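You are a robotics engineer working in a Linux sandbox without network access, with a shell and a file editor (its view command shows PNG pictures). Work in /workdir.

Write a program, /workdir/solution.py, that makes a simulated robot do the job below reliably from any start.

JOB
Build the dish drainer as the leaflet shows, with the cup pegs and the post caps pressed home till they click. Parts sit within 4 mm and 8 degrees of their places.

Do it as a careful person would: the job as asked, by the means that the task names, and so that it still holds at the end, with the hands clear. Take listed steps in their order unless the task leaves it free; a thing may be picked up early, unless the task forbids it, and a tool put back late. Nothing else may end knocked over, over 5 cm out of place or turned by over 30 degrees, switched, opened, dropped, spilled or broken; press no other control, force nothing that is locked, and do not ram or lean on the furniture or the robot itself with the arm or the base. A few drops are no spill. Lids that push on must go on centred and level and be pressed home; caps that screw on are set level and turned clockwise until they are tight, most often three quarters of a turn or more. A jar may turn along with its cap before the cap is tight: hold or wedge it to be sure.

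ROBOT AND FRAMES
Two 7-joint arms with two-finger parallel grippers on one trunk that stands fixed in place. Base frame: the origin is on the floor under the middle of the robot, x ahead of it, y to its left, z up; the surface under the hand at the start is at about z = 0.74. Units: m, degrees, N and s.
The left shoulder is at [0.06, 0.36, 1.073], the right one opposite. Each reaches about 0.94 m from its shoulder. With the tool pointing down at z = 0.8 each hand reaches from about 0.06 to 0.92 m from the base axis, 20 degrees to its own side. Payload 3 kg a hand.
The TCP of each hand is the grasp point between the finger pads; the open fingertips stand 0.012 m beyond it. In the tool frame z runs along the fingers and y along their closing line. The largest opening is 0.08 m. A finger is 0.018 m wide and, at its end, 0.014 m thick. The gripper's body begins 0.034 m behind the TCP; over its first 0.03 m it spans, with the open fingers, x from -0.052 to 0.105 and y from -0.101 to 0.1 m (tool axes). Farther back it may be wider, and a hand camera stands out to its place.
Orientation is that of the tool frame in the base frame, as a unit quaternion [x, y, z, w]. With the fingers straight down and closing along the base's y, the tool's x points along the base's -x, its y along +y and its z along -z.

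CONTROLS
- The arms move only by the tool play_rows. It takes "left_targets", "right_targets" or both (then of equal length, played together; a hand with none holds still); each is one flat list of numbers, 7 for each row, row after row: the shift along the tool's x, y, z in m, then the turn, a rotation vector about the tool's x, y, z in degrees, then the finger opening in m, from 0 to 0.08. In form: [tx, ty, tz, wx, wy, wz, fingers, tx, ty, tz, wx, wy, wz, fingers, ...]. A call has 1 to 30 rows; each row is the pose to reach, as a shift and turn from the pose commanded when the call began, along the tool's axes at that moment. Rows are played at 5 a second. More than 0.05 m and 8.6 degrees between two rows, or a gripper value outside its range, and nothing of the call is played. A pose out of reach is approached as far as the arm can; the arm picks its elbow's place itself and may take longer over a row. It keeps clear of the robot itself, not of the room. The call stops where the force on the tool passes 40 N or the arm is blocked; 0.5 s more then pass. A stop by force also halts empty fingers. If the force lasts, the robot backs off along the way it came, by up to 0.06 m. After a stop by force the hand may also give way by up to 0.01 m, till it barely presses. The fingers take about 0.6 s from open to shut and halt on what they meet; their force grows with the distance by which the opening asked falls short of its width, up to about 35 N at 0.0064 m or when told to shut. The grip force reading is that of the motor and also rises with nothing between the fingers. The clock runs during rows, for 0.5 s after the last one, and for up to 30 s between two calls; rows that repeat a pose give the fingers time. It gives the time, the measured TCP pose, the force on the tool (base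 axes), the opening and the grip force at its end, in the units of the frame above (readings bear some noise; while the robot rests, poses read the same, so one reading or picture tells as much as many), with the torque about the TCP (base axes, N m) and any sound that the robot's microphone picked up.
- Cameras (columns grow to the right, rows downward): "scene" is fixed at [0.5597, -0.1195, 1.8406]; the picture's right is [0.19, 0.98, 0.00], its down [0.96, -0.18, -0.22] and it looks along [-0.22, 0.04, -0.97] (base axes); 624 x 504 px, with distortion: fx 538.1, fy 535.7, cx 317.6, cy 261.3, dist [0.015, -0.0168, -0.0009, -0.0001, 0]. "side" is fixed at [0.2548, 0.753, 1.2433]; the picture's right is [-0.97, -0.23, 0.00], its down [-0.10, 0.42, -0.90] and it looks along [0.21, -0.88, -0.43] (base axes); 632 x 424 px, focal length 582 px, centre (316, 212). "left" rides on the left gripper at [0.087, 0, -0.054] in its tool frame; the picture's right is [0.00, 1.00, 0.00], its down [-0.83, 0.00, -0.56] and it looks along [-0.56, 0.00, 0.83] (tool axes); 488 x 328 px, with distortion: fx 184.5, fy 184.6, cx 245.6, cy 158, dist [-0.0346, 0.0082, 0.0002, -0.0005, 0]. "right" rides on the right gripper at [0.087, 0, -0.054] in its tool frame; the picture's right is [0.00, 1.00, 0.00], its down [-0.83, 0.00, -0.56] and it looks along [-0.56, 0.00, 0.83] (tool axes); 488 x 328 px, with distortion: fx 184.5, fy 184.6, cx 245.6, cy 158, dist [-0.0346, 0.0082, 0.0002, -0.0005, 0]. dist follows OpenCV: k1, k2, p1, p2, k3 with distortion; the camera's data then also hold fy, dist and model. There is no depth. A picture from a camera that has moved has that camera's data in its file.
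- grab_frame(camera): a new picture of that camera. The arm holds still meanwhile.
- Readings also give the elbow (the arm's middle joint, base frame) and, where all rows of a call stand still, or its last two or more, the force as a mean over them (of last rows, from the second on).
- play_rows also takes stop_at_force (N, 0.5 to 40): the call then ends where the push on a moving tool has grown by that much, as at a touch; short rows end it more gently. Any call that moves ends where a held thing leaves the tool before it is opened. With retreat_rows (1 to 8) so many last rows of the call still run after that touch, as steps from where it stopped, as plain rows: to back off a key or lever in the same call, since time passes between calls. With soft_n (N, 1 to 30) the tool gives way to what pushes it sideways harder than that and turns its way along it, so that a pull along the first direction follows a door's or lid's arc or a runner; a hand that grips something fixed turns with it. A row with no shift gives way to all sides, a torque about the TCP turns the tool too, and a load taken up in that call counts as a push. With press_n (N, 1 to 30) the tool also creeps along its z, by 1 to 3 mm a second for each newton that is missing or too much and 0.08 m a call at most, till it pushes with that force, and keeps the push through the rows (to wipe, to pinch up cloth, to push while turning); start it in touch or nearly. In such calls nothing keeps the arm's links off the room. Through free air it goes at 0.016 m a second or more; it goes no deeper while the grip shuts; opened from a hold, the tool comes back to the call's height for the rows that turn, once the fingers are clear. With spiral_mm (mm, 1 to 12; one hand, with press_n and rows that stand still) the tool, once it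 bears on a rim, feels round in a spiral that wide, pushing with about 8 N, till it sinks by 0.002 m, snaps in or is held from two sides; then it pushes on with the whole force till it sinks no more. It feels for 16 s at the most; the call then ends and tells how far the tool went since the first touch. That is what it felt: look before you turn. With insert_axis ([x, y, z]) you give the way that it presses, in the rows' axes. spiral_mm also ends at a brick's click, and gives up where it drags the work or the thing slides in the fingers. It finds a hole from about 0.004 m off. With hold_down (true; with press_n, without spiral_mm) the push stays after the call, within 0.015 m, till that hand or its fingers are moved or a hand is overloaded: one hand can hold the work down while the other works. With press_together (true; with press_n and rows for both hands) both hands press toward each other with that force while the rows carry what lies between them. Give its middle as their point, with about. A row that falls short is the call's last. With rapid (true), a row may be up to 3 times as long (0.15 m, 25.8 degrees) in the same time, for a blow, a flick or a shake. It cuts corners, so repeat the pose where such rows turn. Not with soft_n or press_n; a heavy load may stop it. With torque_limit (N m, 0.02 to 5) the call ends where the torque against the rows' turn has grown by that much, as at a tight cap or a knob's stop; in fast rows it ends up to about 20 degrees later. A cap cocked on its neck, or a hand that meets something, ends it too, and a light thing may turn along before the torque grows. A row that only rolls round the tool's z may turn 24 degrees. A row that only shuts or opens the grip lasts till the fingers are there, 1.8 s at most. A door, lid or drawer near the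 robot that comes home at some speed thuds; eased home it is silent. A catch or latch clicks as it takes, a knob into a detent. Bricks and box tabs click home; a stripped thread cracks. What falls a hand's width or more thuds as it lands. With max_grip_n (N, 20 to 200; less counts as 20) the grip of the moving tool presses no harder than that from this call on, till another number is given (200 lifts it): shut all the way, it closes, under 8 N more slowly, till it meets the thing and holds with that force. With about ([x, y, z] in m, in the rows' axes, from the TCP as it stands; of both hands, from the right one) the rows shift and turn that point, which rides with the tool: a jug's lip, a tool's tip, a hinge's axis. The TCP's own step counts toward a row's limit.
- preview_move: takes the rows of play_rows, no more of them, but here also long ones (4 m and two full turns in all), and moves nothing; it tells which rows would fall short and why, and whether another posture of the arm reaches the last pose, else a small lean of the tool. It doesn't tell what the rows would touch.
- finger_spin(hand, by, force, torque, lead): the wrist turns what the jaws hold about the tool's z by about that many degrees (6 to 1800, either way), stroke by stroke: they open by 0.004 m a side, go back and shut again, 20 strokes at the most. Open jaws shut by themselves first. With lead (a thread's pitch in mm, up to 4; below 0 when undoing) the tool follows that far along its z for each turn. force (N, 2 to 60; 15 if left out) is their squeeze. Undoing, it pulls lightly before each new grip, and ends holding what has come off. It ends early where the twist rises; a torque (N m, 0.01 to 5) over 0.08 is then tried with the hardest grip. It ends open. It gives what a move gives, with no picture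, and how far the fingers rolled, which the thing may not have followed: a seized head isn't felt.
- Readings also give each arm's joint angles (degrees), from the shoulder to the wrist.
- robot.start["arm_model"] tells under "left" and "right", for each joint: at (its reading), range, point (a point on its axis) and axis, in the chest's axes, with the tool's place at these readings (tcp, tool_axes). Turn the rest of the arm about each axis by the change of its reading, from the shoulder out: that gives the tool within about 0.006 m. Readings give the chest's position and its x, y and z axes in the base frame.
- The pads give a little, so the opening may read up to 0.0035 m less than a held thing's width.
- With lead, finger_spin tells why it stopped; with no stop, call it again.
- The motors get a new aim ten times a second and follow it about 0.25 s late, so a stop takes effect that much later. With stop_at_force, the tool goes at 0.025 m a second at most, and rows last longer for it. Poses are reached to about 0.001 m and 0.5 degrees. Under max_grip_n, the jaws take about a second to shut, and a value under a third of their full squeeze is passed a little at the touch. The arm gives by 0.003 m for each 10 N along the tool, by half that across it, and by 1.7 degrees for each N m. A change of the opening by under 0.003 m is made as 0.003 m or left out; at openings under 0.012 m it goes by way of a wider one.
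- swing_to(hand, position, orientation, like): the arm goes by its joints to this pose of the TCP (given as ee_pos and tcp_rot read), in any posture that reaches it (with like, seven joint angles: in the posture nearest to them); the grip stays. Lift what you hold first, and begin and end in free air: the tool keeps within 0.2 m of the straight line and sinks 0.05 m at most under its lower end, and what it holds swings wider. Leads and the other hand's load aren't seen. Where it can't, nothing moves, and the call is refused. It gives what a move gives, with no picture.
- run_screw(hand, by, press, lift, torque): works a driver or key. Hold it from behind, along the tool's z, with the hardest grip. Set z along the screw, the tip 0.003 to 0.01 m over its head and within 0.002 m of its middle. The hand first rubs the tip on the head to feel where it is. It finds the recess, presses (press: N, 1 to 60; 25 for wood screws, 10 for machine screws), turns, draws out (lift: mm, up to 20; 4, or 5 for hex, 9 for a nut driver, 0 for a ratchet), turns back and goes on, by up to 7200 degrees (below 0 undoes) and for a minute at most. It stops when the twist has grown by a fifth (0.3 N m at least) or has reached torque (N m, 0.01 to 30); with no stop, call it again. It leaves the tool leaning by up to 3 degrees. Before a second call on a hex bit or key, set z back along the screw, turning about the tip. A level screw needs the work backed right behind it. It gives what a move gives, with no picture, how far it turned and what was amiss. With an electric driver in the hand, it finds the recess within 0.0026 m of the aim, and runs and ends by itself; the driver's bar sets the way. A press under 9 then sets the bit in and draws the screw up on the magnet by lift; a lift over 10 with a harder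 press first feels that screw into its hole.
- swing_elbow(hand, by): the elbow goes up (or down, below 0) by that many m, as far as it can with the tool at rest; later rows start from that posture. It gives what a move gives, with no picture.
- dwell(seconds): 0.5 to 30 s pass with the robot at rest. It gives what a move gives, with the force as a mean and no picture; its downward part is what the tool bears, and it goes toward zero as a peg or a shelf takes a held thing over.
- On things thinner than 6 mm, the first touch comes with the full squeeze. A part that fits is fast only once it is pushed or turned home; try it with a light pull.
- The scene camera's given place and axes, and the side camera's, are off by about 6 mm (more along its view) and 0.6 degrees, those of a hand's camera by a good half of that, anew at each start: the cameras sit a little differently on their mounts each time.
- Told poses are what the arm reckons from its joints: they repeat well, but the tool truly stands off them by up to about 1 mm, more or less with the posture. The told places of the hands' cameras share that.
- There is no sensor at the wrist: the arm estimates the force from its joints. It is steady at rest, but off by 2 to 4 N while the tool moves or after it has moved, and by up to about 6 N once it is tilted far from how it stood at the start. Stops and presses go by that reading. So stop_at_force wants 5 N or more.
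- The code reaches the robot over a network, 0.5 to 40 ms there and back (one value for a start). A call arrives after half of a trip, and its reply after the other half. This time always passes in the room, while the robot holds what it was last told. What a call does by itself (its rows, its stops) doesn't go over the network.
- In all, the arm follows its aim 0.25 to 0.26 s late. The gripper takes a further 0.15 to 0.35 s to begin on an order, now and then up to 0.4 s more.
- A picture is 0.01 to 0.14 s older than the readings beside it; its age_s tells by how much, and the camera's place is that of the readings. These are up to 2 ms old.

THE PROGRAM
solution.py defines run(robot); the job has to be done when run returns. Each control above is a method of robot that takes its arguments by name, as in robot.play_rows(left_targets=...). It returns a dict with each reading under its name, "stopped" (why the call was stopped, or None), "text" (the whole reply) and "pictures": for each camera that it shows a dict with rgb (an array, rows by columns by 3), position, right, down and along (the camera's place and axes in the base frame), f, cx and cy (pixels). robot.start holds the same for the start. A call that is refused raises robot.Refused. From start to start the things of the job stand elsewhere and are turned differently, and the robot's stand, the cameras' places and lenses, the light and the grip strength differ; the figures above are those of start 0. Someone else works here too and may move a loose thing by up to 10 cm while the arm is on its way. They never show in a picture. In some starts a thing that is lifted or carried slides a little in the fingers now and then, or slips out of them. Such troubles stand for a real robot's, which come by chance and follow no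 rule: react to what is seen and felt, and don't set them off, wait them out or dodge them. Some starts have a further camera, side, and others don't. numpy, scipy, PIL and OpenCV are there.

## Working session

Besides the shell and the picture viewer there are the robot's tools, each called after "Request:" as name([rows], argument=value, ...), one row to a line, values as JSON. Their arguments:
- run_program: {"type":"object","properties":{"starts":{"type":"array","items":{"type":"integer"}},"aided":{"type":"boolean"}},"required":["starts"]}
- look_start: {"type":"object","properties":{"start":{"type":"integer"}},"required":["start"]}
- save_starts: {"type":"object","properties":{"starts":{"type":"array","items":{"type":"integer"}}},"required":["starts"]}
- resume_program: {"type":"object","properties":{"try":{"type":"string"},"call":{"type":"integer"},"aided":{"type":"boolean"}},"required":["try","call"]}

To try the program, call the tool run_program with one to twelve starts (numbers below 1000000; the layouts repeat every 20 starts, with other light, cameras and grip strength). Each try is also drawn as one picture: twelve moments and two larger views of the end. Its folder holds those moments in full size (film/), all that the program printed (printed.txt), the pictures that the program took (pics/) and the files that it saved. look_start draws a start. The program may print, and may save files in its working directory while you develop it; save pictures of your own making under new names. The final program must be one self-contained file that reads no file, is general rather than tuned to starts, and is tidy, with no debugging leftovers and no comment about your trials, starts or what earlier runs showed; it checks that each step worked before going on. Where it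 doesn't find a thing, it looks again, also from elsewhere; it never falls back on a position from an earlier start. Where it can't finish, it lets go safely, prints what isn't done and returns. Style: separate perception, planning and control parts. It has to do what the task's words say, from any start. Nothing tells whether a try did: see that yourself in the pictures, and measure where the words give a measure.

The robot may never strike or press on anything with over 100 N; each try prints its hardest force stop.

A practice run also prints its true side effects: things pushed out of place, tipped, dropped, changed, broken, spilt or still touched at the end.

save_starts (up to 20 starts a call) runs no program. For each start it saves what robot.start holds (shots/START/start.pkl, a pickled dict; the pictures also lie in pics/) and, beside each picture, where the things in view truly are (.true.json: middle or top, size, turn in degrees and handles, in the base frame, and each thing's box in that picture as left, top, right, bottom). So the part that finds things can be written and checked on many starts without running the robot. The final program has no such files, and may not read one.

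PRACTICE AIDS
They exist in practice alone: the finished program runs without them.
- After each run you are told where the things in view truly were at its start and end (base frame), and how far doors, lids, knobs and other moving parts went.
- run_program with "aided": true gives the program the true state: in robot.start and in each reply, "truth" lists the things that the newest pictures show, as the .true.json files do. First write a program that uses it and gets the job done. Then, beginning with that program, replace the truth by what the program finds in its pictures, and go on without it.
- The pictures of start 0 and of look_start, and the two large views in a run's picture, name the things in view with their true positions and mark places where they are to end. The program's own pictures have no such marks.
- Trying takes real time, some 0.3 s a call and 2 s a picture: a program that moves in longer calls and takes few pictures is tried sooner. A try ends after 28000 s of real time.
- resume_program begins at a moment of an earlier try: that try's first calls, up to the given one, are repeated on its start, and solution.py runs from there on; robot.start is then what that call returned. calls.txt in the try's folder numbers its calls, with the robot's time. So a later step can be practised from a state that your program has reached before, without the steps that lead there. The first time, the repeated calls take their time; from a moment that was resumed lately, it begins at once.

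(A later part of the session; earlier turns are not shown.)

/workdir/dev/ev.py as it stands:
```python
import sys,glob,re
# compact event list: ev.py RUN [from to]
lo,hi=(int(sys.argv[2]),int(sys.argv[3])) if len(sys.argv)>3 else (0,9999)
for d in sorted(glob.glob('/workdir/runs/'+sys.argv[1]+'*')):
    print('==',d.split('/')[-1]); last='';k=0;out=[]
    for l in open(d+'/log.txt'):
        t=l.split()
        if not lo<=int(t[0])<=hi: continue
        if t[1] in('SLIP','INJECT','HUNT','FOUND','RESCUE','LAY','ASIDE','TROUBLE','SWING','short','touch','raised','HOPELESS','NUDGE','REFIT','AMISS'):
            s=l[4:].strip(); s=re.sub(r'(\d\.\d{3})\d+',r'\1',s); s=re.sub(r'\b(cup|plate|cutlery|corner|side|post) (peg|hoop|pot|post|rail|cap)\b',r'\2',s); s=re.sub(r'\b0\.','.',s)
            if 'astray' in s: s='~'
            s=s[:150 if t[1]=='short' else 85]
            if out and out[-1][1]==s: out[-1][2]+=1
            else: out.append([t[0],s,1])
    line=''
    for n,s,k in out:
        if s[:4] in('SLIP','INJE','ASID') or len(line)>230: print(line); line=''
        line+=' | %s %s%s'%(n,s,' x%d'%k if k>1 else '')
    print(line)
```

```bash
cd /workdir; python3 dev/ev.py 024 | sed 's/| [0-9]* raised[^|]*//g; s/| [0-9]* SWING[^|]*//g; s/| [0-9]* ~ //g' | cut -c1-600
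```

```text
== 024_start0
 
 | 057 INJECT (.421 -.116 .970 165.2) | 057 HUNT peg [.46 -.11 .97] | 067 FOUND peg [.46 -.08 .76] 92 true [-2.67 -.96 2.15] 92 | 067 RESCUE peg 1 right 11.8 False skew 0 [] [-7.73 0 3.93] [13 -13.5 -0] .022 | 071 LAY peg (.320 .183 .761 -91.1) [88.9 -10 -0] 95
 | 072 HUNT peg [.32 .23 .75] | 082 FOUND peg [.32 .23 .75] 93 true [.57 -.93 1.44] 92 | 082 RESCUE peg 1 right 2.5 True skew 0 [] [-7.73 -0 27.9] [88.3 -12.1 0] .027
 | 091 INJECT (.459 -.108 .933 -166.3) | 091 HUNT peg [.46 -.11 .92] | 101 FOUND peg [.38 -.06 .76] 105 true [-.49 .76 2.3] 104 | 101 RESCUE peg 1 left 6.5 True skew 0 [] [-8.87 -2.37 32.5] [-130 29.7 15.2] .027
 | 117 INJECT (.533 -.167 .932 163.9) | 117 HUNT peg [.53 -.17 .92] | 127 FOUND peg [.57 -.2 .76] 91 true [34.1 -89.9 -40.4] 0 | 127 RESCUE peg 2 right 12.5 False skew 0 [] [-8 -.01 30] [108 -.83 0] .02
 | 131 LAY peg (.359 .260 .756 178.6) [-1.4 -0 0] 90 | 132 HUNT peg [.34 .26 .75] | 142 FOUND peg [.34 .26 .75] 92 true [-119 372 -49.1] 0 | 142 RESCUE peg 2 right 2.5 True skew 0 [] [-3 0 30] [181 1.9 -0] .027
== 024_start12

 | 015 ASIDE rail 0 left (.355 -.203 .740 -.9) (.350 -.203 .740 -.9) [.8 t180 o33] [.8 t180  
 | 099 INJECT (.449 -.393 .984 -176.8) | 099 HUNT post [.52 -.38 .99] | 109 FOUND post [.53 -.44 .77] 91 true [2.82 -.19 1.39] 90 | 109 RESCUE post 0 right 3.6 True skew 0 [] [-9.18 -.03 44.5] [-32.1 15.6 0] .03
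 
 | 133 INJECT (.593 .024 1.034 -162.4) | 133 HUNT post [.6 -0 1] | 141 short right (.707 -.114 1.083 180.0) [8.98 49.1 1.09 -.13 .17 .1] [20 69 58 5 -49 122 28] [row 3 (row 3: joint 4 at its end (1 is at the shoulder); sh | 141 short right (.707 -.114 1.083 180.0) [3.89 33.5 -.79 .61 .4 -.27] [18 70 70 6 -61 122 27] [row 1 (row 1: joint 4 at its end (1 is at the shoulder); sh
 | 142 short right (.629 -.102 1.083 180.0) [-71 20.4 -21.3 .6 .4 -.15] [18 70 70 6 -61 123 26] [row 2 (row 2: joint 4 at its end (1 is at the shoulder); sho | 142 short right (.629 -.102 1.083 180.0) [-70 20.5 -21.5 .6 .4 -.15] [18 70 74 6 -66 123 26] [row 1 (row 1: joint 4 at its end (1 is at the shoulder); sho
 | 142 short right (.380 -.680 1.080 180.0) [-323 596 -6.85 .35 15.9 -.23] [17 70 80 6 -70 123 27] [row 2 (row 2: joint 4 at its end (1 is at the shoulder);  | 142 short right (.380 -.680 1.080 180.0) [-323 594 -7.15 .35 15.9 -.35] [17 70 84 6 -74 124 26] [row 1 (row 1: joint 4 at its end (1 is at the shoulder); 
 | 143 FOUND post [.63 -.06 .74] 92 true [1.45 -.9 -3.21] 90 | 143 HOPELESS post [.63 -.06 .74] | 143 HUNT post [.63 -.06 .74] | 148 HUNT post [.42 .08 .74]
 | 153 HUNT post [.42 -.22 .74] | 158 HUNT post [.42 .38 .74] | 163 HUNT post [.42 -.52 .74] | 168 HUNT post [.63 -.06 .74] | 176 short left (.663 -.047 1.083 180.0) [4.87 4.78 .79 0 .17 0] [28 59 15 24 -4 110 36] [ far as the arm can: row 5 (row 5: the arm is stretched; short by
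 | 178 FOUND post [.6 0 .81] 1 true [-29.1 55.6 64.7] 90
 | 182 INJECT (.603 -.000 .933 175.7) | 182 HUNT post [.6 -0 .92] | 192 FOUND post [.57 .06 .75] 101 true [1.87 .42 -1.87] 98 | 192 RESCUE post 2 left 24.8 False skew 0 [post] [-7.73 2.05 29] [-122 -10.8 14.8] .03
 | 192 ASIDE post 0 right (.602 .001 .747 -4.5) (.537 .173 .744 .2) [2.8 t15 o30] [.0 t15 o3 | 194 HUNT post [.6 0 .81] | 199 HUNT post [.42 .08 .74] | 204 HUNT post [.42 -.22 .74] | 209 HUNT post [.42 .38 .74] | 214 HUNT post [.42 -.52 .74]
 | 219 HUNT post [.6 0 .81] | 224 HUNT post [.59 .06 .74] | 229 HUNT post [.59 -.16 .74] | 234 HUNT post [.37 .06 .74] | 239 HUNT post [.59 .28 .74] | 244 HUNT post [.37 -.16 .74]
 | 249 HUNT post [.37 .28 .74] | 254 HUNT post [.59 -.38 .74] | 264 HUNT post [.37 -.38 .74] | 269 HUNT post [.59 .5 .74] | 274 HUNT post [.37 .5 .74] | 279 HUNT post [.59 -.6 .74] | 284 HUNT post [.37 -.6 .74]
== 024_start14

 | 023 ASIDE rail 0 right (.351 -.292 .740 -1.1) (.336 -.232 .740 -.2) [2.0 t0 o33] [1.3 t0 
 | 070 INJECT (.348 -.212 .970 -173.8) | 070 HUNT peg [.37 -.29 .97] | 080 FOUND peg [.38 -.22 .76] 86 true [-85.1 -295 -30.1] 0 | 080 RESCUE peg 1 left 2.4 True skew 0 [] [0 0 30] [20.2 -4.05 0] .023 | 084 short left (.360 -.050 .950 155.6) [-1.39 -6.39 44.6 -25.4 21.8 -5.27] [-34 50 83 145 -164 43 119] [7 (row 17: joint 5, 7 at its end (1 is at the shou
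 | 084 short left (.360 -.050 .950 155.6) [-1.38 -6.68 43.4 -25.3 22 -5.36] [-34 50 83 145 -163 42 119] [ 1 (row 1: joint 5, 7 at its end (1 is at the should
 | 084 TROUBLE a peg could not be handed over | 084 LAY peg (.320 .029 .757 -134.9) [45.1 10 0] 100 | 085 HUNT peg [.33 .04 .75] | 095 FOUND peg [.33 .04 .75] 92 true [-132 -33.2 -42.1] 0 | 095 RESCUE peg 1 right .9 True skew 0 [] [-3 -0 38] [44.9 2.47 0] .027
 | 098 touch [.07 -.28 1.03] 
 | 110 INJECT (.393 -.066 .970 -179.7) | 110 HUNT peg [.36 -.14 .97] | 120 FOUND peg [.34 -.08 .76] 90 true [3.53 -.03 1.27] 90 | 120 RESCUE peg 2 right 5.0 True skew 0 [] [-9.5 0 38] [171 -.45 0] .027
 | 129 INJECT (.526 -.333 .939 165.2) | 129 HUNT peg [.53 -.33 .92] | 139 HUNT peg [.42 -.22 .74] | 149 HUNT peg [.42 -.52 .74] | 159 HUNT peg [.42 .08 .74]
 | 164 HUNT peg [.42 .38 .74] | 169 HUNT peg [.53 -.33 .92] | 179 HUNT peg [.59 -.38 .74] | 189 HUNT peg [.37 -.38 .74] | 194 HUNT peg [.59 -.16 .74] | 204 HUNT peg [.37 -.16 .74] | 209 HUNT peg [.59 -.6 .74] 
 | 214 HUNT peg [.37 -.6 .74] | 219 HUNT peg [.59 .06 .74] | 224 HUNT peg [.37 .06 .74] | 229 HUNT peg [.59 .28 .74] | 234 HUNT peg [.37 .28 .74] | 239 HUNT peg [.59 .5 .74] | 249 HUNT peg [.37 .5 .74]
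== 024_start2

 | 015 ASIDE rail 0 left (.354 -.140 .740 1.5) (.344 -.140 .740 5.0) [.8 t180 o33] [.7 t180 
 | 056 INJECT (.539 -.156 .928 170.0) | 056 HUNT peg [.54 -.16 .91] | 066 FOUND peg [.55 -.11 .76] 91 true [-.87 -1.15 .61] 92 | 066 RESCUE peg 0 left 39.9 False skew -45 [hoop hoop] [-5.8 1.06 4.88] [-127 14.1 0] .046
 | 066 ASIDE hoop 0 right (.496 -.117 .750 4.9) (.514 -.402 .744 .2) [2.5 t0 o20] [.0 t0 o27 | 070 RESCUE peg None left 29.9 False skew -45 [hoop] [-5.8 1.06 4.88] [-127 14.1 0] .046
 | 070 ASIDE hoop 0 right (.494 -.083 .750 4.9) (.514 -.448 .744 .2) [2.5 t0 o20] [.0 t0 o27 | 074 RESCUE peg None left 19.9 False skew -45 [] [-5.8 1.06 4.88] [-127 14.1 0] .046 | 077 touch [.21 -.53 2.05] | 077 HUNT peg [.55 -.11 .76]
 | 087 FOUND peg [.56 -.11 .76] 95 true [-1.5 -1.99 4.03] 92 | 087 RESCUE peg None right 12.9 False skew 0 [] [-8.86 2.4 27.5] [91.3 -9.53 -15] .027 | 090 touch [-3.95 -3.55 14.3] | 090 TROUBLE the hand did not get to its place | 090 RESCUE peg None right 10.5 False skew 0 [] [-6 .02 30] [89.6 1.18 -0] .027
 | 093 touch [-.53 .13 15.9] | 093 TROUBLE the hand did not get to its place | 093 HOPELESS peg [.56 -.11 .76] | 093 HUNT peg [.56 -.11 .76] | 098 HUNT peg [.42 -.22 .74] | 103 HUNT peg [.42 .08 .74] | 108 HUNT peg [.42 -.52 .74]
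 | 113 HUNT peg [.42 .38 .74] | 118 HUNT peg [.56 -.11 .76] | 123 HUNT peg [.59 -.16 .74] | 128 HUNT peg [.59 .06 .74] | 133 HUNT peg [.37 -.16 .74] | 138 HUNT peg [.37 .06 .74]
 | 143 HUNT peg [.59 -.38 .74] | 148 HUNT peg [.37 -.38 .74] | 153 HUNT peg [.59 .28 .74] | 158 HUNT peg [.37 .28 .74] | 163 HUNT peg [.59 -.6 .74] | 168 HUNT peg [.37 -.6 .74] | 173 HUNT peg [.59 .5 .74] | 178 HUNT peg [.37 .5 .74]
 
== 024_start4

 | 050 INJECT (.364 -.211 .970 168.4) | 050 HUNT peg [.44 -.2 .97] | 060 FOUND peg [.39 -.33 .76] 104 true [1.46 .4 .76] 103 | 060 RESCUE peg 0 left 6.7 True skew 0 [] [-8.85 -2.42 27.5] [-153 -.87 14.6] .02
 | 068 INJECT (.477 -.196 1.082 169.5) | 068 HUNT peg [.55 -.19 1.08] | 078 FOUND peg [.56 -.23 .76] 93 true [1.04 -0 .49] 92 | 078 RESCUE peg 0 right 13.2 False skew -15 [] [-9.5 -.14 72] [-11.1 3.2 -0] .033 | 082 LAY peg (.281 .067 .758 -90.3) [89.7 -0 0] 90
 | 083 HUNT peg [.28 .04 .75] | 093 FOUND peg [.28 .04 .75] 93 true [.71 1.24 .63] 92 | 093 RESCUE peg 0 right 1.9 True skew 0 [] [-6 .02 38] [89.6 2.74 0] .027 | 096 touch [.2 .42 4.6] | 096 TROUBLE the hand did not get to its place
 | 096 HOPELESS peg [.28 .05 .74] | 096 HUNT peg [.28 .05 .74] | 101 HUNT peg [.42 .08 .74] | 106 HUNT peg [.42 -.22 .74] | 111 HUNT peg [.42 .38 .74]
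 | 116 HUNT peg [.42 -.52 .74] | 121 HUNT peg [.28 .05 .74] | 126 HUNT peg [.37 .06 .74] | 136 HUNT peg [.37 -.16 .74] | 141 HUNT peg [.37 .28 .74] | 151 HUNT peg [.59 .06 .74] | 156 HUNT peg [.59 -.16 .74] | 161 HUNT peg [.59 .28 .74]
 | 166 HUNT peg [.37 -.38 .74] | 171 HUNT peg [.37 .5 .74] | 176 HUNT peg [.59 -.38 .74] | 181 HUNT peg [.59 .5 .74] | 186 HUNT peg [.37 -.6 .74] | 191 HUNT peg [.59 -.6 .74]
== 024_start7

 | 015 ASIDE rail 0 left (.353 -.110 .740 .6) (.268 -.110 .740 .6) [1.5 t180 o26] [1.5 t180 
 | 063 INJECT (.459 -.103 .933 171.0) | 063 HUNT peg [.46 -.1 .92] | 073 FOUND peg [.52 -.09 .76] 90 true [.35 1.89 -.11] 92 | 073 RESCUE peg 1 left 51.2 False skew 0 [hoop hoop hoop hoop] [-9.18 -.03 3.54] [-62.9 -1
 | 073 ASIDE hoop 0 right (.492 -.057 .749 5.9) (.517 -.351 .744 .4) [2.5 t0 o20] [.0 t0 o27 | 077 RESCUE peg None left 41.2 False skew 0 [hoop hoop hoop] [-9.18 -.03 3.54] [-62.9 -14.
 | 077 ASIDE hoop 0 right (.489 -.024 .749 5.9) (.518 -.397 .744 .4) [2.5 t0 o20] [.0 t0 o27 | 081 RESCUE peg None left 31.2 False skew 0 [hoop hoop] [-9.18 -.03 3.54] [-62.9 -14.6 -0]
 | 081 ASIDE hoop 0 right (.485 .009 .749 5.9) (.518 -.443 .744 .4) [2.5 t0 o20] [.0 t0 o27] | 085 RESCUE peg None left 21.2 False skew 0 [hoop] [-9.18 -.03 3.54] [-62.9 -14.6 -0] .022
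 | 085 ASIDE hoop 0 right (.482 .043 .749 5.9) (.518 -.489 .744 .4) [.1 t0 o27] [.1 t0 o27] | 089 RESCUE peg None left 11.2 False skew 0 [] [-9.18 -.03 3.54] [-62.9 -14.6 -0] .022 | 093 LAY peg (.359 -.125 .763 95.6) [-84.4 -10 0] 95
 | 094 HUNT peg [.36 -.17 .75] | 104 FOUND peg [.37 -.17 .75] 93 true [.76 .36 -.31] 92 | 136 RESCUE peg 1 left 1.9 True skew 0 [] [-6 -0 30] [-86.1 2.72 0] .027
 | 144 INJECT (.425 -.116 1.078 -161.0) | 144 HUNT peg [.46 -.1 1.04] | 154 FOUND peg [.49 -.14 .76] 93 true [1.2 -.36 .53] 92 | 154 RESCUE peg 1 left 14.3 False skew 0 [] [-6.72 -0 -.72] [-180 42.3 0] .022 | 158 LAY peg (.320 .241 .761 95.8) [-84.2 40 -0] 95
 | 159 HUNT peg [.32 .29 .75] | 169 FOUND peg [.32 .29 .75] 93 true [-1.01 .96 -.95] 92 | 169 RESCUE peg 1 left 9.0 False skew 0 [] [-5.8 0 4.45] [-84.2 12.1 0] .022
 | 173 LAY peg (.339 .222 .760 95.4) [-84.6 10 -0] 95 | 174 HUNT peg [.33 .26 .75] | 184 FOUND peg [.33 .27 .75] 93 true [-.66 .68 -.02] 92 | 184 RESCUE peg 1 left 6.8 True skew -15 [] [-6 -.08 30] [80.2 2.88 -0] .033 | 188 short left (.360 -.050 .950 26.0) [-1.69 6.34 -68 -36.7 21 -7.1] [-12 -99 108 161 164 43 -61] [3 (row 23: joint 2, 5 at its end (1 is at the shoulder)
 | 188 short left (.360 -.050 .950 26.0) [-2.39 5.64 -66.9 -36.2 21.1 -7.09] [-12 -99 108 161 164 44 -61] [w 1 (row 1: joint 2, 5 at its end (1 is at the sho
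 | 188 TROUBLE a peg could not be handed over | 188 LAY peg (.339 .241 .754 140.3) [-39.7 -0 0] 90 | 189 HUNT peg [.35 .23 .75] 
 | 199 FOUND peg [.35 .23 .75] 92 true [-1.5 .98 -.16] 92 | 199 RESCUE peg 1 right 1.7 True skew 0 [] [-6 -0 38] [-39.7 1.75 -0] .027 | 203 short right (.360 .050 .950 176.6) [-1.03 17.4 60.8 41 32.1 11.2] [-44 -48 103 150 -14 -33 62] [w 17 (row 17: joint 6 at its end (1 is at the shoulder
 | 203 short right (.360 .050 .950 176.6) [-.93 17.3 59.9 41.1 31.9 10.7] [-47 -41 110 150 1 -32 45] [row 1 (row 1: joint 6 at its end (1 is at the shoulder)
 | 203 TROUBLE a peg could not be handed over | 203 LAY peg (.339 .241 .755 140.6) [-39.4 -0 -0] 90 | 204 HUNT peg [.35 .24 .75] | 214 FOUND peg [.35 .24 .75] 92 true [-.49 1.5 -.46] 92 | 214 RESCUE peg 1 right 1.7 True skew 0 [] [-6 0 38] [-39.1 1.73 -0] .027
 | 218 short right (.360 .050 .950 17.8) [-.83 13.6 41.9 27.4 20.8 4.81] [-34 51 84 147 -163 48 118] [9 (row 19: joint 5, 7 at its end (1 is at the shoulder) 
 | 218 short right (.360 .050 .950 17.8) [-2.02 13.2 41.8 26.9 21 4.74] [-34 51 84 147 -164 47 118] [ 1 (row 1: joint 5, 7 at its end (1 is at the shoulder); | 218 TROUBLE a peg could not be handed over | 218 LAY peg (.339 .241 .753 140.8) [-39.2 -0 -0] 90
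 | 219 HUNT peg [.35 .23 .75] | 229 FOUND peg [.34 .24 .75] 92 true [-1.12 1.55 -.75] 92 | 229 RESCUE peg 1 right 1.7 True skew 0 [] [-6 -0 38] [-38.5 1.89 -0] .027
 | 233 short right (.360 .050 .950 14.0) [-1.23 12.5 42.4 27 20.7 5.06] [-34 51 84 147 -164 47 119] [9 (row 19: joint 5, 7 at its end (1 is at the shoulder); 
 | 233 short right (.360 .050 .950 14.0) [-1.63 12.7 42.5 27.1 20.8 5.1] [-34 51 84 147 -164 47 119] [ 1 (row 1: joint 5, 7 at its end (1 is at the shoulder) | 233 TROUBLE a peg could not be handed over | 233 LAY peg (.339 .241 .754 141.0) [-39 -0 -0] 90
 | 234 HUNT peg [.35 .24 .75] | 244 FOUND peg [.34 .24 .75] 92 true [-.38 .99 -1.83] 92 | 244 RESCUE peg 1 right 2.0 True skew 0 [] [-8 -0 38] [-38.4 2.21 0] .027
 | 248 short right (.360 .050 .950 -103.9) [-2.01 19.3 64 40.2 31.9 11.1] [134 44 -74 150 -7 -33 54] [w 17 (row 17: joint 6 at its end (1 is at the shoulder) 
 | 248 short right (.360 .050 .950 -103.9) [-1.81 19.2 63.9 40.3 32.1 11.2] [131 38 -67 150 4 -33 40] [ row 1 (row 1: joint 6 at its end (1 is at the shoulde | 248 TROUBLE a peg could not be handed over | 248 LAY peg (.339 .241 .756 140.7) [-39.3 -0 -0] 90
 | 249 HUNT peg [.35 .24 .75] | 259 FOUND peg [.34 .24 .75] 92 true [-1.69 1.61 -.13] 92 | 259 RESCUE peg 1 left 2.2 True skew 0 [] [-7.73 0 40.1] [-39 16.5 -0] .027
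 | 268 INJECT (.460 -.104 .930 -174.2) | 268 HUNT peg [.46 -.1 .91] | 278 FOUND peg [.37 -.13 .76] 103 true [1.63 -.22 .66] 103 | 278 RESCUE peg 1 left 4.9 True skew 15 [] [-0 -0 38] [-178 -1.83 0] .033
 
```

```bash
cd /workdir; ls; ls dev; wc -l dev/p*.py; cat dev/build.py
```

```text
dev
pics
runs
shots
solution.py
start0
truth.py
ba0.py
brief.py
build.py
cal.pkl
e1.py
e2.py
e3.py
ev.py
exp.py
explib.py
f0.pkl
f1.pkl
f10.pkl
f11.pkl
f14.pkl
f15.pkl
f16.pkl
f17.pkl
f18.pkl
f19.pkl
f4.pkl
f5.pkl
f6.pkl
f7.pkl
f8.pkl
f9.pkl
lib.py
log.txt
mont.py
o1.txt
o2.txt
old
old2
old3
old4
old5
ov0.py
p0_head.py
p1_models.py
p2_perception.py
p3_world.py
p4_plan.py
p5_control.py
p6_job.py
p7_debug.py
s0.pkl
s1.pkl
s10.pkl
s11.pkl
s12.pkl
s13.pkl
s14.pkl
s15.pkl
s16.pkl
s17.pkl
s18.pkl
s19.pkl
s2.pkl
s20.pkl
s21.pkl
s22.pkl
s23.pkl
s24.pkl
s25.pkl
s26.pkl
s27.pkl
s28.pkl
s29.pkl
s3.pkl
s30.pkl
s4.pkl
s5.pkl
s6.pkl
s7.pkl
s8.pkl
s9.pkl
sub.py
sv.py
t1.py
t10.py
t11.py
t12.py
t13.py
t14.py
t15.py
t16.py
t16b.py
t17.py
t18.py
t19.py
t2.py
t20.py
t21.py
t22.py
t23.py
t24.py
t25.py
t26.py
t27.py
t28.py
t3.py
t4.py
t5.py
t6.py
t7.py
t8.py
t9.py
vis0.py
w0.pkl
w1.pkl
w2.pkl
w3.pkl
w4.pkl
w5.pkl
w6.pkl
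w7.pkl
w8.pkl
w9.pkl
x0.npy
    96 dev/p0_head.py
   336 dev/p1_models.py
   391 dev/p2_perception.py
   256 dev/p3_world.py
   481 dev/p4_plan.py
   162 dev/p5_control.py
   539 dev/p6_job.py
    47 dev/p7_debug.py
  2308 total
import glob,sys,re
s=''.join(open(f).read() for f in sorted(glob.glob('/workdir/dev/p[0-9]_*.py')))
if 'final' in sys.argv:
    s=''.join(l for l in s.splitlines(True) if not l.rstrip().endswith('# DEBUG')).rstrip()+'\n'
s=s.replace('_CFG = dict()','_CFG = dict(%s)'%', '.join(a for a in sys.argv[1:] if '=' in a))
compile(s,'solution.py','exec')
open('/workdir/solution.py','w').write(s); print(len(s.splitlines()),'lines')
```

```bash
cd /workdir; cat dev/p0_head.py dev/p1*.py
```

```text
"""Build the dish drainer: hoops, pegs, pots, posts, rails and caps, in the leaflet's order.

Perception fits models of the parts to the edges in the hand cameras' pictures.
Planning chooses the arm and a grasp that clears everything around it.
Control moves the arms, with guarded contacts. The job ties the three together.
Units are metres and degrees; a pose is a 4 x 4 matrix.
"""
import copy
import itertools
from collections import namedtuple

import cv2
import numpy as np
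from scipy.spatial import cKDTree
from scipy.spatial.transform import Rotation

# ---------------------------------------------------------------------------
# Geometry
# ---------------------------------------------------------------------------

MM = 0.001


def pose(x=0.0, y=0.0, z=0.0, yaw=0.0, pitch=0.0, roll=0.0):
    result = np.eye(4)
    result[:3, :3] = Rotation.from_euler("ZYX", [yaw, pitch, roll], degrees=True).as_matrix()
    result[:3, 3] = x, y, z
    return result


def twist(vector):
    """The pose given by a shift and a rotation vector."""
    result = np.eye(4)
    result[:3, :3] = Rotation.from_rotvec(vector[3:], degrees=True).as_matrix()
    result[:3, 3] = vector[:3]
    return result


def difference(start, end):
    """The shift and rotation vector from start to end, in the axes of start."""
    step = inverse(start) @ end
    return np.r_[step[:3, 3], Rotation.from_matrix(step[:3, :3]).as_rotvec(degrees=True)]


def inverse(frame):
    return np.linalg.inv(frame)


def carry(frame, points):
    return np.asarray(points) @ frame[:3, :3].T + frame[:3, 3]


def shifted(frame, x=0.0, y=0.0, z=0.0):
    return pose(x, y, z) @ frame


def at_height(frame, z):
    return shifted(frame, z=z - frame[2, 3])


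def heading(frame):
    return np.degrees(np.arctan2(frame[1, 0], frame[0, 0]))


def tilt(frame):
    return np.degrees(np.arccos(np.clip(frame[2, 2], -1, 1)))


def upright(frame):
    return pose(*frame[:3, 3], heading(frame))


def about(height, change):
    return pose(z=height) @ change @ pose(z=-height)


def wrap(angle, period=360.0):
    return (angle + period / 2) % period - period / 2


def apart(one, other):
    """The level distance between two poses."""
    return np.linalg.norm(one[:2, 3] - other[:2, 3])


def unit(vectors):
    return vectors / np.maximum(np.linalg.norm(vectors, axis=-1, keepdims=True), 1e-12)


def spaced(low, high, step):
    return np.linspace(low, high, max(2, int(np.ceil((high - low) / step)) + 1))


def lattice(*lines):
    return np.array(list(itertools.product(*lines)))


# ---------------------------------------------------------------------------
# Models of the things, in mm, each with its origin under its middle
# ---------------------------------------------------------------------------

# What tells an edge's inner side from its outer one: weights on red, green and blue.
LIGHT, DARK, BLUE, GREY, BLACK, WHITE, ANY = range(7)
CUES = np.array([[1, 1, 1], [-1, -1, -1], [-2, 0, 2], [-3, 0, 4.5], [-3, 0, 1.2], [0, 0, 3], [0, 0, 0]]) / 3

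Edges = namedtuple("Edges", "points along inward cue")
Contour = namedtuple("Contour", "solid cue lowest highest step", defaults=(-1, 1000, 2))
Wire = namedtuple("Wire", "line radius glossy")


def joined(groups):
    return Edges(*(np.concatenate(column) for column in zip(*groups)))


def chosen(edges, mask):
    return Edges(*(column[mask] for column in edges))


def circle(radius, z, x=0.0, y=0.0, count=None):
    angles = np.linspace(0, 2 * np.pi, count or max(32, int(radius * 2)), endpoint=False)
    return np.c_[x + radius * np.cos(angles), y + radius * np.sin(angles), 0 * angles + z] * MM


def round_edge(radius, z, cue, x=0.0, y=0.0):
    points = circle(radius, z, x, y)
    inward = unit(points.mean(0) - points)
    return Edges(points, np.cross(inward, [0, 0, 1]), inward, np.full(len(points), cue))


def polygon_edge(corners, cue, step):
    """Evenly spaced edge points round a closed convex polygon."""
    sides = np.roll(corners, -1, 0) - corners
    lengths = np.linalg.norm(sides, axis=1)
    ends = np.cumsum(lengths)
    places = np.arange(step / 2, ends[-1], step)
    side = np.searchsorted(ends, places)
    along = unit(sides[side])
    points = corners[side] + along * (places - ends[side] + lengths[side])[:, None]
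    inward = corners.mean(0) - points
    inward -= along * (inward * along).sum(1, keepdims=True)
    return Edges(points, along, unit(inward), np.full(len(points), cue))


def square_edge(length_x, length_y, z, cue):
    corners = np.array([[i * length_x / 2, j * length_y / 2, z]
                        for i, j in ((1, 1), (-1, 1), (-1, -1), (1, -1))])
    return polygon_edge(corners * MM, cue, 5 * MM)


def turned(*profile, x=0.0, y=0.0):
    """Surface points of a convex body of revolution, from (radius, height) pairs."""
    rings = []
    for (r0, z0), (r1, z1) in zip(profile, profile[1:]):
        for z in spaced(z0, z1, 6):
            rings.append(circle(np.interp(z, [z0, z1], [r0, r1]), z, x, y, 32))
    return np.concatenate(rings)


def block(length_x, length_y, height):
    """Points on the top of a box and round its foot."""
    top = [[x, y, height] for x in spaced(-length_x / 2, length_x / 2, 6)
           for y in spaced(-length_y / 2, length_y / 2, 6)]
    return np.r_[np.array(top) * MM, square_edge(length_x, length_y, 0, ANY).points]


def highest(points):
    """The highest of these points over each small patch of ground."""
    points = points[np.argsort(-points[:, 2])]
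    return points[np.unique(np.round(points[:, :2] / (2 * MM)), axis=0, return_index=True)[1]]


def silhouette(solid, eye):
    """The points of a convex solid that make its outline as seen from the eye, in order."""
    rays = solid - eye
    ahead = unit(rays.mean(0))
    across = np.linalg.svd(ahead[None])[2][1:]
    flat = rays @ across.T / np.maximum(rays @ ahead, MM)[:, None]
    return solid[cv2.convexHull(flat.astype(np.float32), returnPoints=False).ravel()]


def wire_edges(wire, eye):
    """The two flanks of a bent wire; of a glossy one, only the middle shows where it lies across the view."""
    along = unit(np.gradient(wire.line, axis=0))
    across = np.cross(along, unit(wire.line - eye))
    shines = (np.linalg.norm(across, axis=1) > 0.8) & wire.glossy
    radius = wire.radius * np.where(shines, 0.75, 1)[:, None]
    return joined([Edges(wire.line + side * radius, along, -side, np.where(shines, WHITE, ANY))
                   for side in (unit(across), -unit(across))])


def within(outline, eye, points):
    sides = (points - eye) @ np.cross(outline - eye, np.roll(outline, -1, 0) - eye).T
    return (sides > 0).all(1) | (sides < 0).all(1)


class Shape:
    """Convex solids, for clearance and occlusion, and the edges that a camera sees of them.

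    Layers run from the top down, and a contour hides what lies behind it in later layers.
    A flat layer shows from above, or from below if it lies on the underside.
    The mark is a flat outline, as seen from above, by which the thing is searched for.
    """

    def __init__(self, name, solids, layers, mark=None, symmetry=0):
        self.name, self.solids, self.layers, self.mark, self.symmetry = name, solids, layers, mark, symmetry
        self.points = np.concatenate(solids)
        self.tops = highest(self.points)
        self.box = np.array([[self.points.min(0), self.points.max(0)]])
        self.height, self.floor = self.tops[:, 2].max(), -1.0

    def sunk(self, depth):
        """The same shape, with its feet hidden in their holes."""
        shape = copy.copy(self)
        shape.floor = depth
        return shape

    def edges(self, eye):
        groups, screens = [], []
        for layer in self.layers:
            edges, own = layer, []
            if isinstance(layer, Contour):
                own = [silhouette(layer.solid, eye)]
                edges = polygon_edge(own[0], layer.cue, layer.step * MM)
                heights = edges.points[:, 2] / MM
                edges = chosen(edges, (heights >= layer.lowest) & (heights <= layer.highest))
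            elif isinstance(layer, Wire):
                edges = wire_edges(layer, eye)
            elif not np.ptp(layer.points[:, 2]) and (eye[2] - layer.points[0, 2]) * (layer.points[0, 2] - MM) < 0:
                continue
            for screen in screens:
                edges = chosen(edges, ~within(screen, eye, edges.points))
            groups.append(chosen(edges, edges.points[:, 2] > self.floor))
            screens += own
        return joined(groups)


def places(xs, ys, z):
    return [pose(x * MM, y * MM, z * MM) for y in ys for x in xs]


def base_shape():
    sockets = ([(x, y, 28.2, 7.3, 5.2) for x in (-42, 42) for y in (38, 72, 106, 140)]
               + [(x, y, 25.4, 9.7, 7.1) for x in (-38, 38) for y in (-62, -4)]
               + [(x, y, 30.0, 9.9, 7.0) for x in (-82, 82) for y in (-165, 165)]
               + [(x, -126, 20.5, 32.2, 27.6) for x in (-34, 34)])
    lines = [square_edge(200, 364, 16, GREY), square_edge(196, 360, 16, DARK)]
    for x, y, z, outer, inner in sockets:
        lines += [round_edge(outer, z, LIGHT, x, y), round_edge(inner, z, DARK, x, y)]
    solids = [np.r_[block(196, 360, 10), lines[0].points, lines[1].points]]
    solids += [turned((outer, 10), (outer, z), x=x, y=y) for x, y, z, outer, _ in sockets]
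    return Shape("base", solids, lines, mark=lines[0], symmetry=360)


def hoop_wires(heights, angles, glossy):
    """A hoop's two legs, with points at these heights and at these angles along their bends."""
    line = [(42, 0, z) for z in heights] + [(24 + 18 * np.cos(a), 0, 69.5 + 18 * np.sin(a)) for a in np.radians(angles)]
    return [Wire(np.array(line) * (side, MM, MM), 3 * MM, glossy) for side in (-MM, MM)]


def hoop_shape():
    sleeve = carry(pose(z=87.5 * MM, pitch=90), turned((4.9, -25.3), (6.5, -23.7), (6.5, 23.7), (4.9, 25.3)))
    legs = [turned((2.2, 0), (3, 1), (3, 70), x=x) for x in (-42, 42)]
    bends = [np.r_[circle(3, 70, 42 * side), circle(3, 84, 36 * side), circle(3, 90, 27 * side)]
             for side in (-1, 1)]
    layers = [Contour(sleeve, LIGHT, step=1.5)] + hoop_wires(spaced(2, 66, 4), spaced(0, 75, 15), True)
    return Shape("plate hoop", [sleeve] + legs + bends, layers, symmetry=180)


def peg_shape():
    stem, collar = turned((6.5, 18), (6.5, 92.4), (3.6, 96)), turned((8.7, 16.5), (8.7, 17.6))
    foot = turned((3, 0), (4, 1.5), (4, 16))
    return Shape("cup peg", [stem, collar, foot],
                 [Contour(stem, BLUE, 26), Contour(collar, BLUE), Contour(foot, BLUE, -1, 14)])


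def post_shape():
    shaft, pin = turned((7.9, 19), (7.9, 104)), turned((3.6, 104), (3.6, 128), (2.2, 130))
    foot = turned((3, 0), (4, 1.5), (4, 19))
    layers = [Contour(pin, ANY, 112, step=1), round_edge(7.9, 104, LIGHT), Contour(shaft, ANY, 0, 98, 3),
              Contour(foot, ANY, -1, 14)]
    return Shape("corner post", [shaft, pin, foot], layers)


def pot_shape():
    wall = turned((27, 0), (27, 100))
    rim = [round_edge(26.9, 100, LIGHT), round_edge(24, 100, DARK)]
    return Shape("cutlery pot", [wall], rim + [Contour(wall, ANY, -1, 90, 4)], mark=joined(rim))


def rail_shape():
    bar = block(19, 354, 14)
    holes = [round_edge(4.8, z, DARK, y=y) for y in (-165, 165) for z in (0, 14)]
    return Shape("side rail", [bar], holes + [Contour(bar, LIGHT, step=5)],
                 mark=square_edge(19, 354, 14, LIGHT), symmetry=180)


def cap_shape():
    body = turned((11.5, 0), (11.5, 15.5), (8.7, 18))
    layers = [round_edge(5.3, 0, DARK), Contour(body, BLACK, step=1.5)]
    return Shape("post cap", [body], layers, mark=round_edge(12.5, 10, BLACK))


def rack_shape():
    plate = block(110, 176, 18)
    return Shape("rack", [plate], [Contour(plate, GREY, step=2)], square_edge(110, 176, 18, GREY), 180)


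def stocked_rack(*kinds):
    """A rack with its parts in it, to be recognised as a whole."""
    layers = []
    for kind in kinds:
        for place, layer in itertools.product(IN_RACK[kind], kind.layers):
            if isinstance(layer, Wire):
                layers.append(layer._replace(line=carry(place, layer.line[4::2])))
            elif isinstance(layer, Contour) and layer.highest > 18:
                layers.append(layer._replace(solid=carry(place, layer.solid), lowest=max(layer.lowest, 18), step=4))
    return Shape("stocked rack", RACK.solids, layers + RACK.layers, RACK.mark, 360)


BASE, RACK = base_shape(), rack_shape()
HOOP, PEG, POT, POST, RAIL, CAP = (hoop_shape(), peg_shape(), pot_shape(), post_shape(),
                                   rail_shape(), cap_shape())

# Where the parts stand in their racks, and where the leaflet wants them on the base.
RACK_ROW = (-69, -23, 23, 69)
IN_RACK = {HOOP: places([0], RACK_ROW, 4), PEG: places([-35], RACK_ROW, 4),
           POST: places([35], RACK_ROW, 4)}
ON_BASE = {HOOP: places([0], (140, 106, 72, 38), 10), PEG: places((38, -38), (-4, -62), 10.7),
           POT: places((34, -34), [-126], 10), POST: places((82, -82), (-165, 165), 11),
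           RAIL: places((82, -82), [0], 115), CAP: places((82, -82), (-165, 165), 129)}

# How a part is held and fitted.
#   height, width, yaw: the TCP's height over its foot, its width there, and the tool's yaw on it
#   swing, slide: how far the hand's camera can follow it, should it swing or slide down between the pads
#   entry: how deep it goes into or over its seat
#   margin: how high the hand may end with the part yet seated; None where only a click tells
Handling = namedtuple("Handling", "height width yaw swing slide entry margin")
HANDLING = {HOOP: Handling(0.084, 0.013, 0, 15, 0, 0.018, 0.013),
            PEG: Handling(0.079, 0.013, 0, 0, 0, 0.015, None),
            POT: Handling(0.083, 0.054, 0, 0, 0.024, 0.011, 0.005),
            POST: Handling(0.101, 0.016, 0, 0, 0, 0.019, 0.014),
            RAIL: Handling(0.0145, 0.019, 90, 6, 0.01, 0.026, 0.005),
            CAP: Handling(0.0145, 0.023, 0, 0, 0, 0.012, None)}


def restyled(shape, *layers):
    """The same part with other edges."""
    return Shape(shape.name, shape.solids, layers, symmetry=shape.symmetry)


def pot_ends():
    arcs = []
    for z, way in ((0, 1), (100, -1)):
        ring = round_edge(27, z, WHITE)
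        arcs.append(chosen(ring._replace(inward=0 * ring.inward + (0, 0, way)), ring.points[:, 0] < -0.012))
    return joined(arcs)


# A hoop from close by, and metal parts as they mirror the light when they lie with their -x side up.
HELD_HOOP = restyled(HOOP, Contour(HOOP.solids[0], LIGHT, step=30),
                     *hoop_wires((2, 14, 26, 36, 45, 53, 60, 65), spaced(0, 60, 4), False))
SLEEVE = restyled(HOOP, Contour(HOOP.solids[0], WHITE, step=1.5))
LYING_POST = restyled(POST, Contour(POST.solids[0], WHITE, step=3), Contour(POST.solids[1], WHITE, 106, step=1),
                      Contour(POST.solids[2], WHITE, -1, 17, 1))
LYING_POT = restyled(POT, pot_ends(), Contour(turned((25.5, 0), (25.5, 100)), WHITE, 4, 96, 5))

# How a fallen part is sought: by a level outline (the mark) of a stretch of its body (the core).
#   spine: that stretch's middle on the part, with x along it
#   turns, tilts, slide, spins, rise: how the spine may differ from the mark that was found
Sign = namedtuple("Sign", "model mark core spine turns tilts slide spins rise",
                  defaults=([0], [0], 0.002, [0], 0.0025))
EITHER_WAY, SLANTS = (-4, 0, 4, 176, 180, 184), spaced(-56, 56, 7)
SIGNS = {
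    HOOP: [Sign(HOOP, square_edge(48, 13, 0, WHITE), SLEEVE, pose(z=0.0875), (-5, 0, 5), SLANTS, 0.012,
                range(0, 360, 4))],
    PEG: [Sign(PEG, square_edge(70, 13, 0, BLUE), PEG, pose(z=0.056, pitch=-90), EITHER_WAY, SLANTS, 0.02)],
    POST: [Sign(LYING_POST, square_edge(84, 15, 0, WHITE), LYING_POST, pose(z=0.062, pitch=-90), EITHER_WAY,
                SLANTS, 0.03)],
    POT: [Sign(LYING_POT, square_edge(100, 46, 0, WHITE), LYING_POT, pose(-0.015, 0, 0.05, pitch=-90),
               (-8, -4, 0, 4, 8), SLANTS, 0.006, [0], 0.015),
          Sign(POT, round_edge(27, 0, WHITE), POT, pose(z=0.1)),
          Sign(POT, round_edge(27, 0, WHITE), POT, pose(roll=180))],
    RAIL: [Sign(RAIL, square_edge(354, 17, 0, WHITE), RAIL, pose(z=0.007, yaw=90), (-1.5, 0, 1.5), SLANTS / 3, 0.03,
                range(-75, 91, 15))],
    CAP: [Sign(CAP, round_edge(12, 0, BLACK), CAP, pose(z=0.009, pitch=-90), range(0, 360, 20),
               (-90, -20, 0, 20, 90), 0.007, [0], 0.005)]}

# Where a fallen part can be gripped: a frame with x along the handle. A flat handle is gripped along
# its y only. A grip on a spare handle leaves room for the other hand to take the part over.
Handle = namedtuple("Handle", "frame width spare flat", defaults=(False, False))


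def rod(heights, width, x=0):
    return [Handle(pose(x * MM, 0, z * MM, pitch=-90), width * MM, 12 < z <= 42) for z in heights]


HANDLES = {HOOP: rod((14, 28, 42, 56), 6, -42) + rod((14, 28, 42, 56), 6, 42) + [Handle(pose(z=0.0875), 0.013)],
           PEG: rod([6], 8) + rod((30, 38, 55, 72, 91), 13),
           POST: rod([9], 8) + rod((29, 42, 60, 78, 95), 16) + rod([120], 7.2),
           POT: rod((14, 28, 40, 55, 70, 85), 54),
           RAIL: [Handle(pose(0, y * MM, 7 * MM, 90, 0, roll), width * MM, abs(y) > 120, True)
                  for y in (-125, -60, 0, 60, 125) for roll, width in ((0, 19), (90, 14))],
           CAP: rod([9], 23)}
ORDER = (HOOP, PEG, POT, POST, RAIL, CAP)
TABLE = 0.74

# The tool pointing down, and its camera's nominal place on it.
DOWN = pose(pitch=180)
CAMERA = pose(0.0866, 0, -0.0538, pitch=-34.23) @ pose(yaw=90)


# The hand as boxes (lowest and highest corner) in the tool frame: body, bracket, camera and wrist.
HAND = np.array([[(-34, -103, -130), (34, 103, -34)], [(-52, -40, -130), (0, 40, -34)],
                 [(0, -26, -110), (106, 26, -34)], [(-60, -60, -300), (60, 60, -110)]]) * MM


def finger_boxes(opening):
    half = opening / 2 / MM
    boxes = []
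    for width, inner, outer, low, high in ((9, 0, 14.5, -7, 12), (9, 1, 17, -11, -7), (9, 2, 20, -16, -11),
                                           (11, 7, 23, -21, -16), (11, 7, 26, -34, -21)):
        boxes += [[(-width, half + inner, low), (width, half + outer, high)],
                  [(-width, -half - outer, low), (width, -half - inner, high)]]
    return np.array(boxes) * MM


def hand_shape(opening, step):
    boxes = np.r_[HAND, finger_boxes(opening)]
    return Shape("hand", [lattice(*(spaced(*ends, step) for ends in box.T)) for box in boxes], [])


HAND_POINTS = hand_shape(0.04, 0.025).points
```

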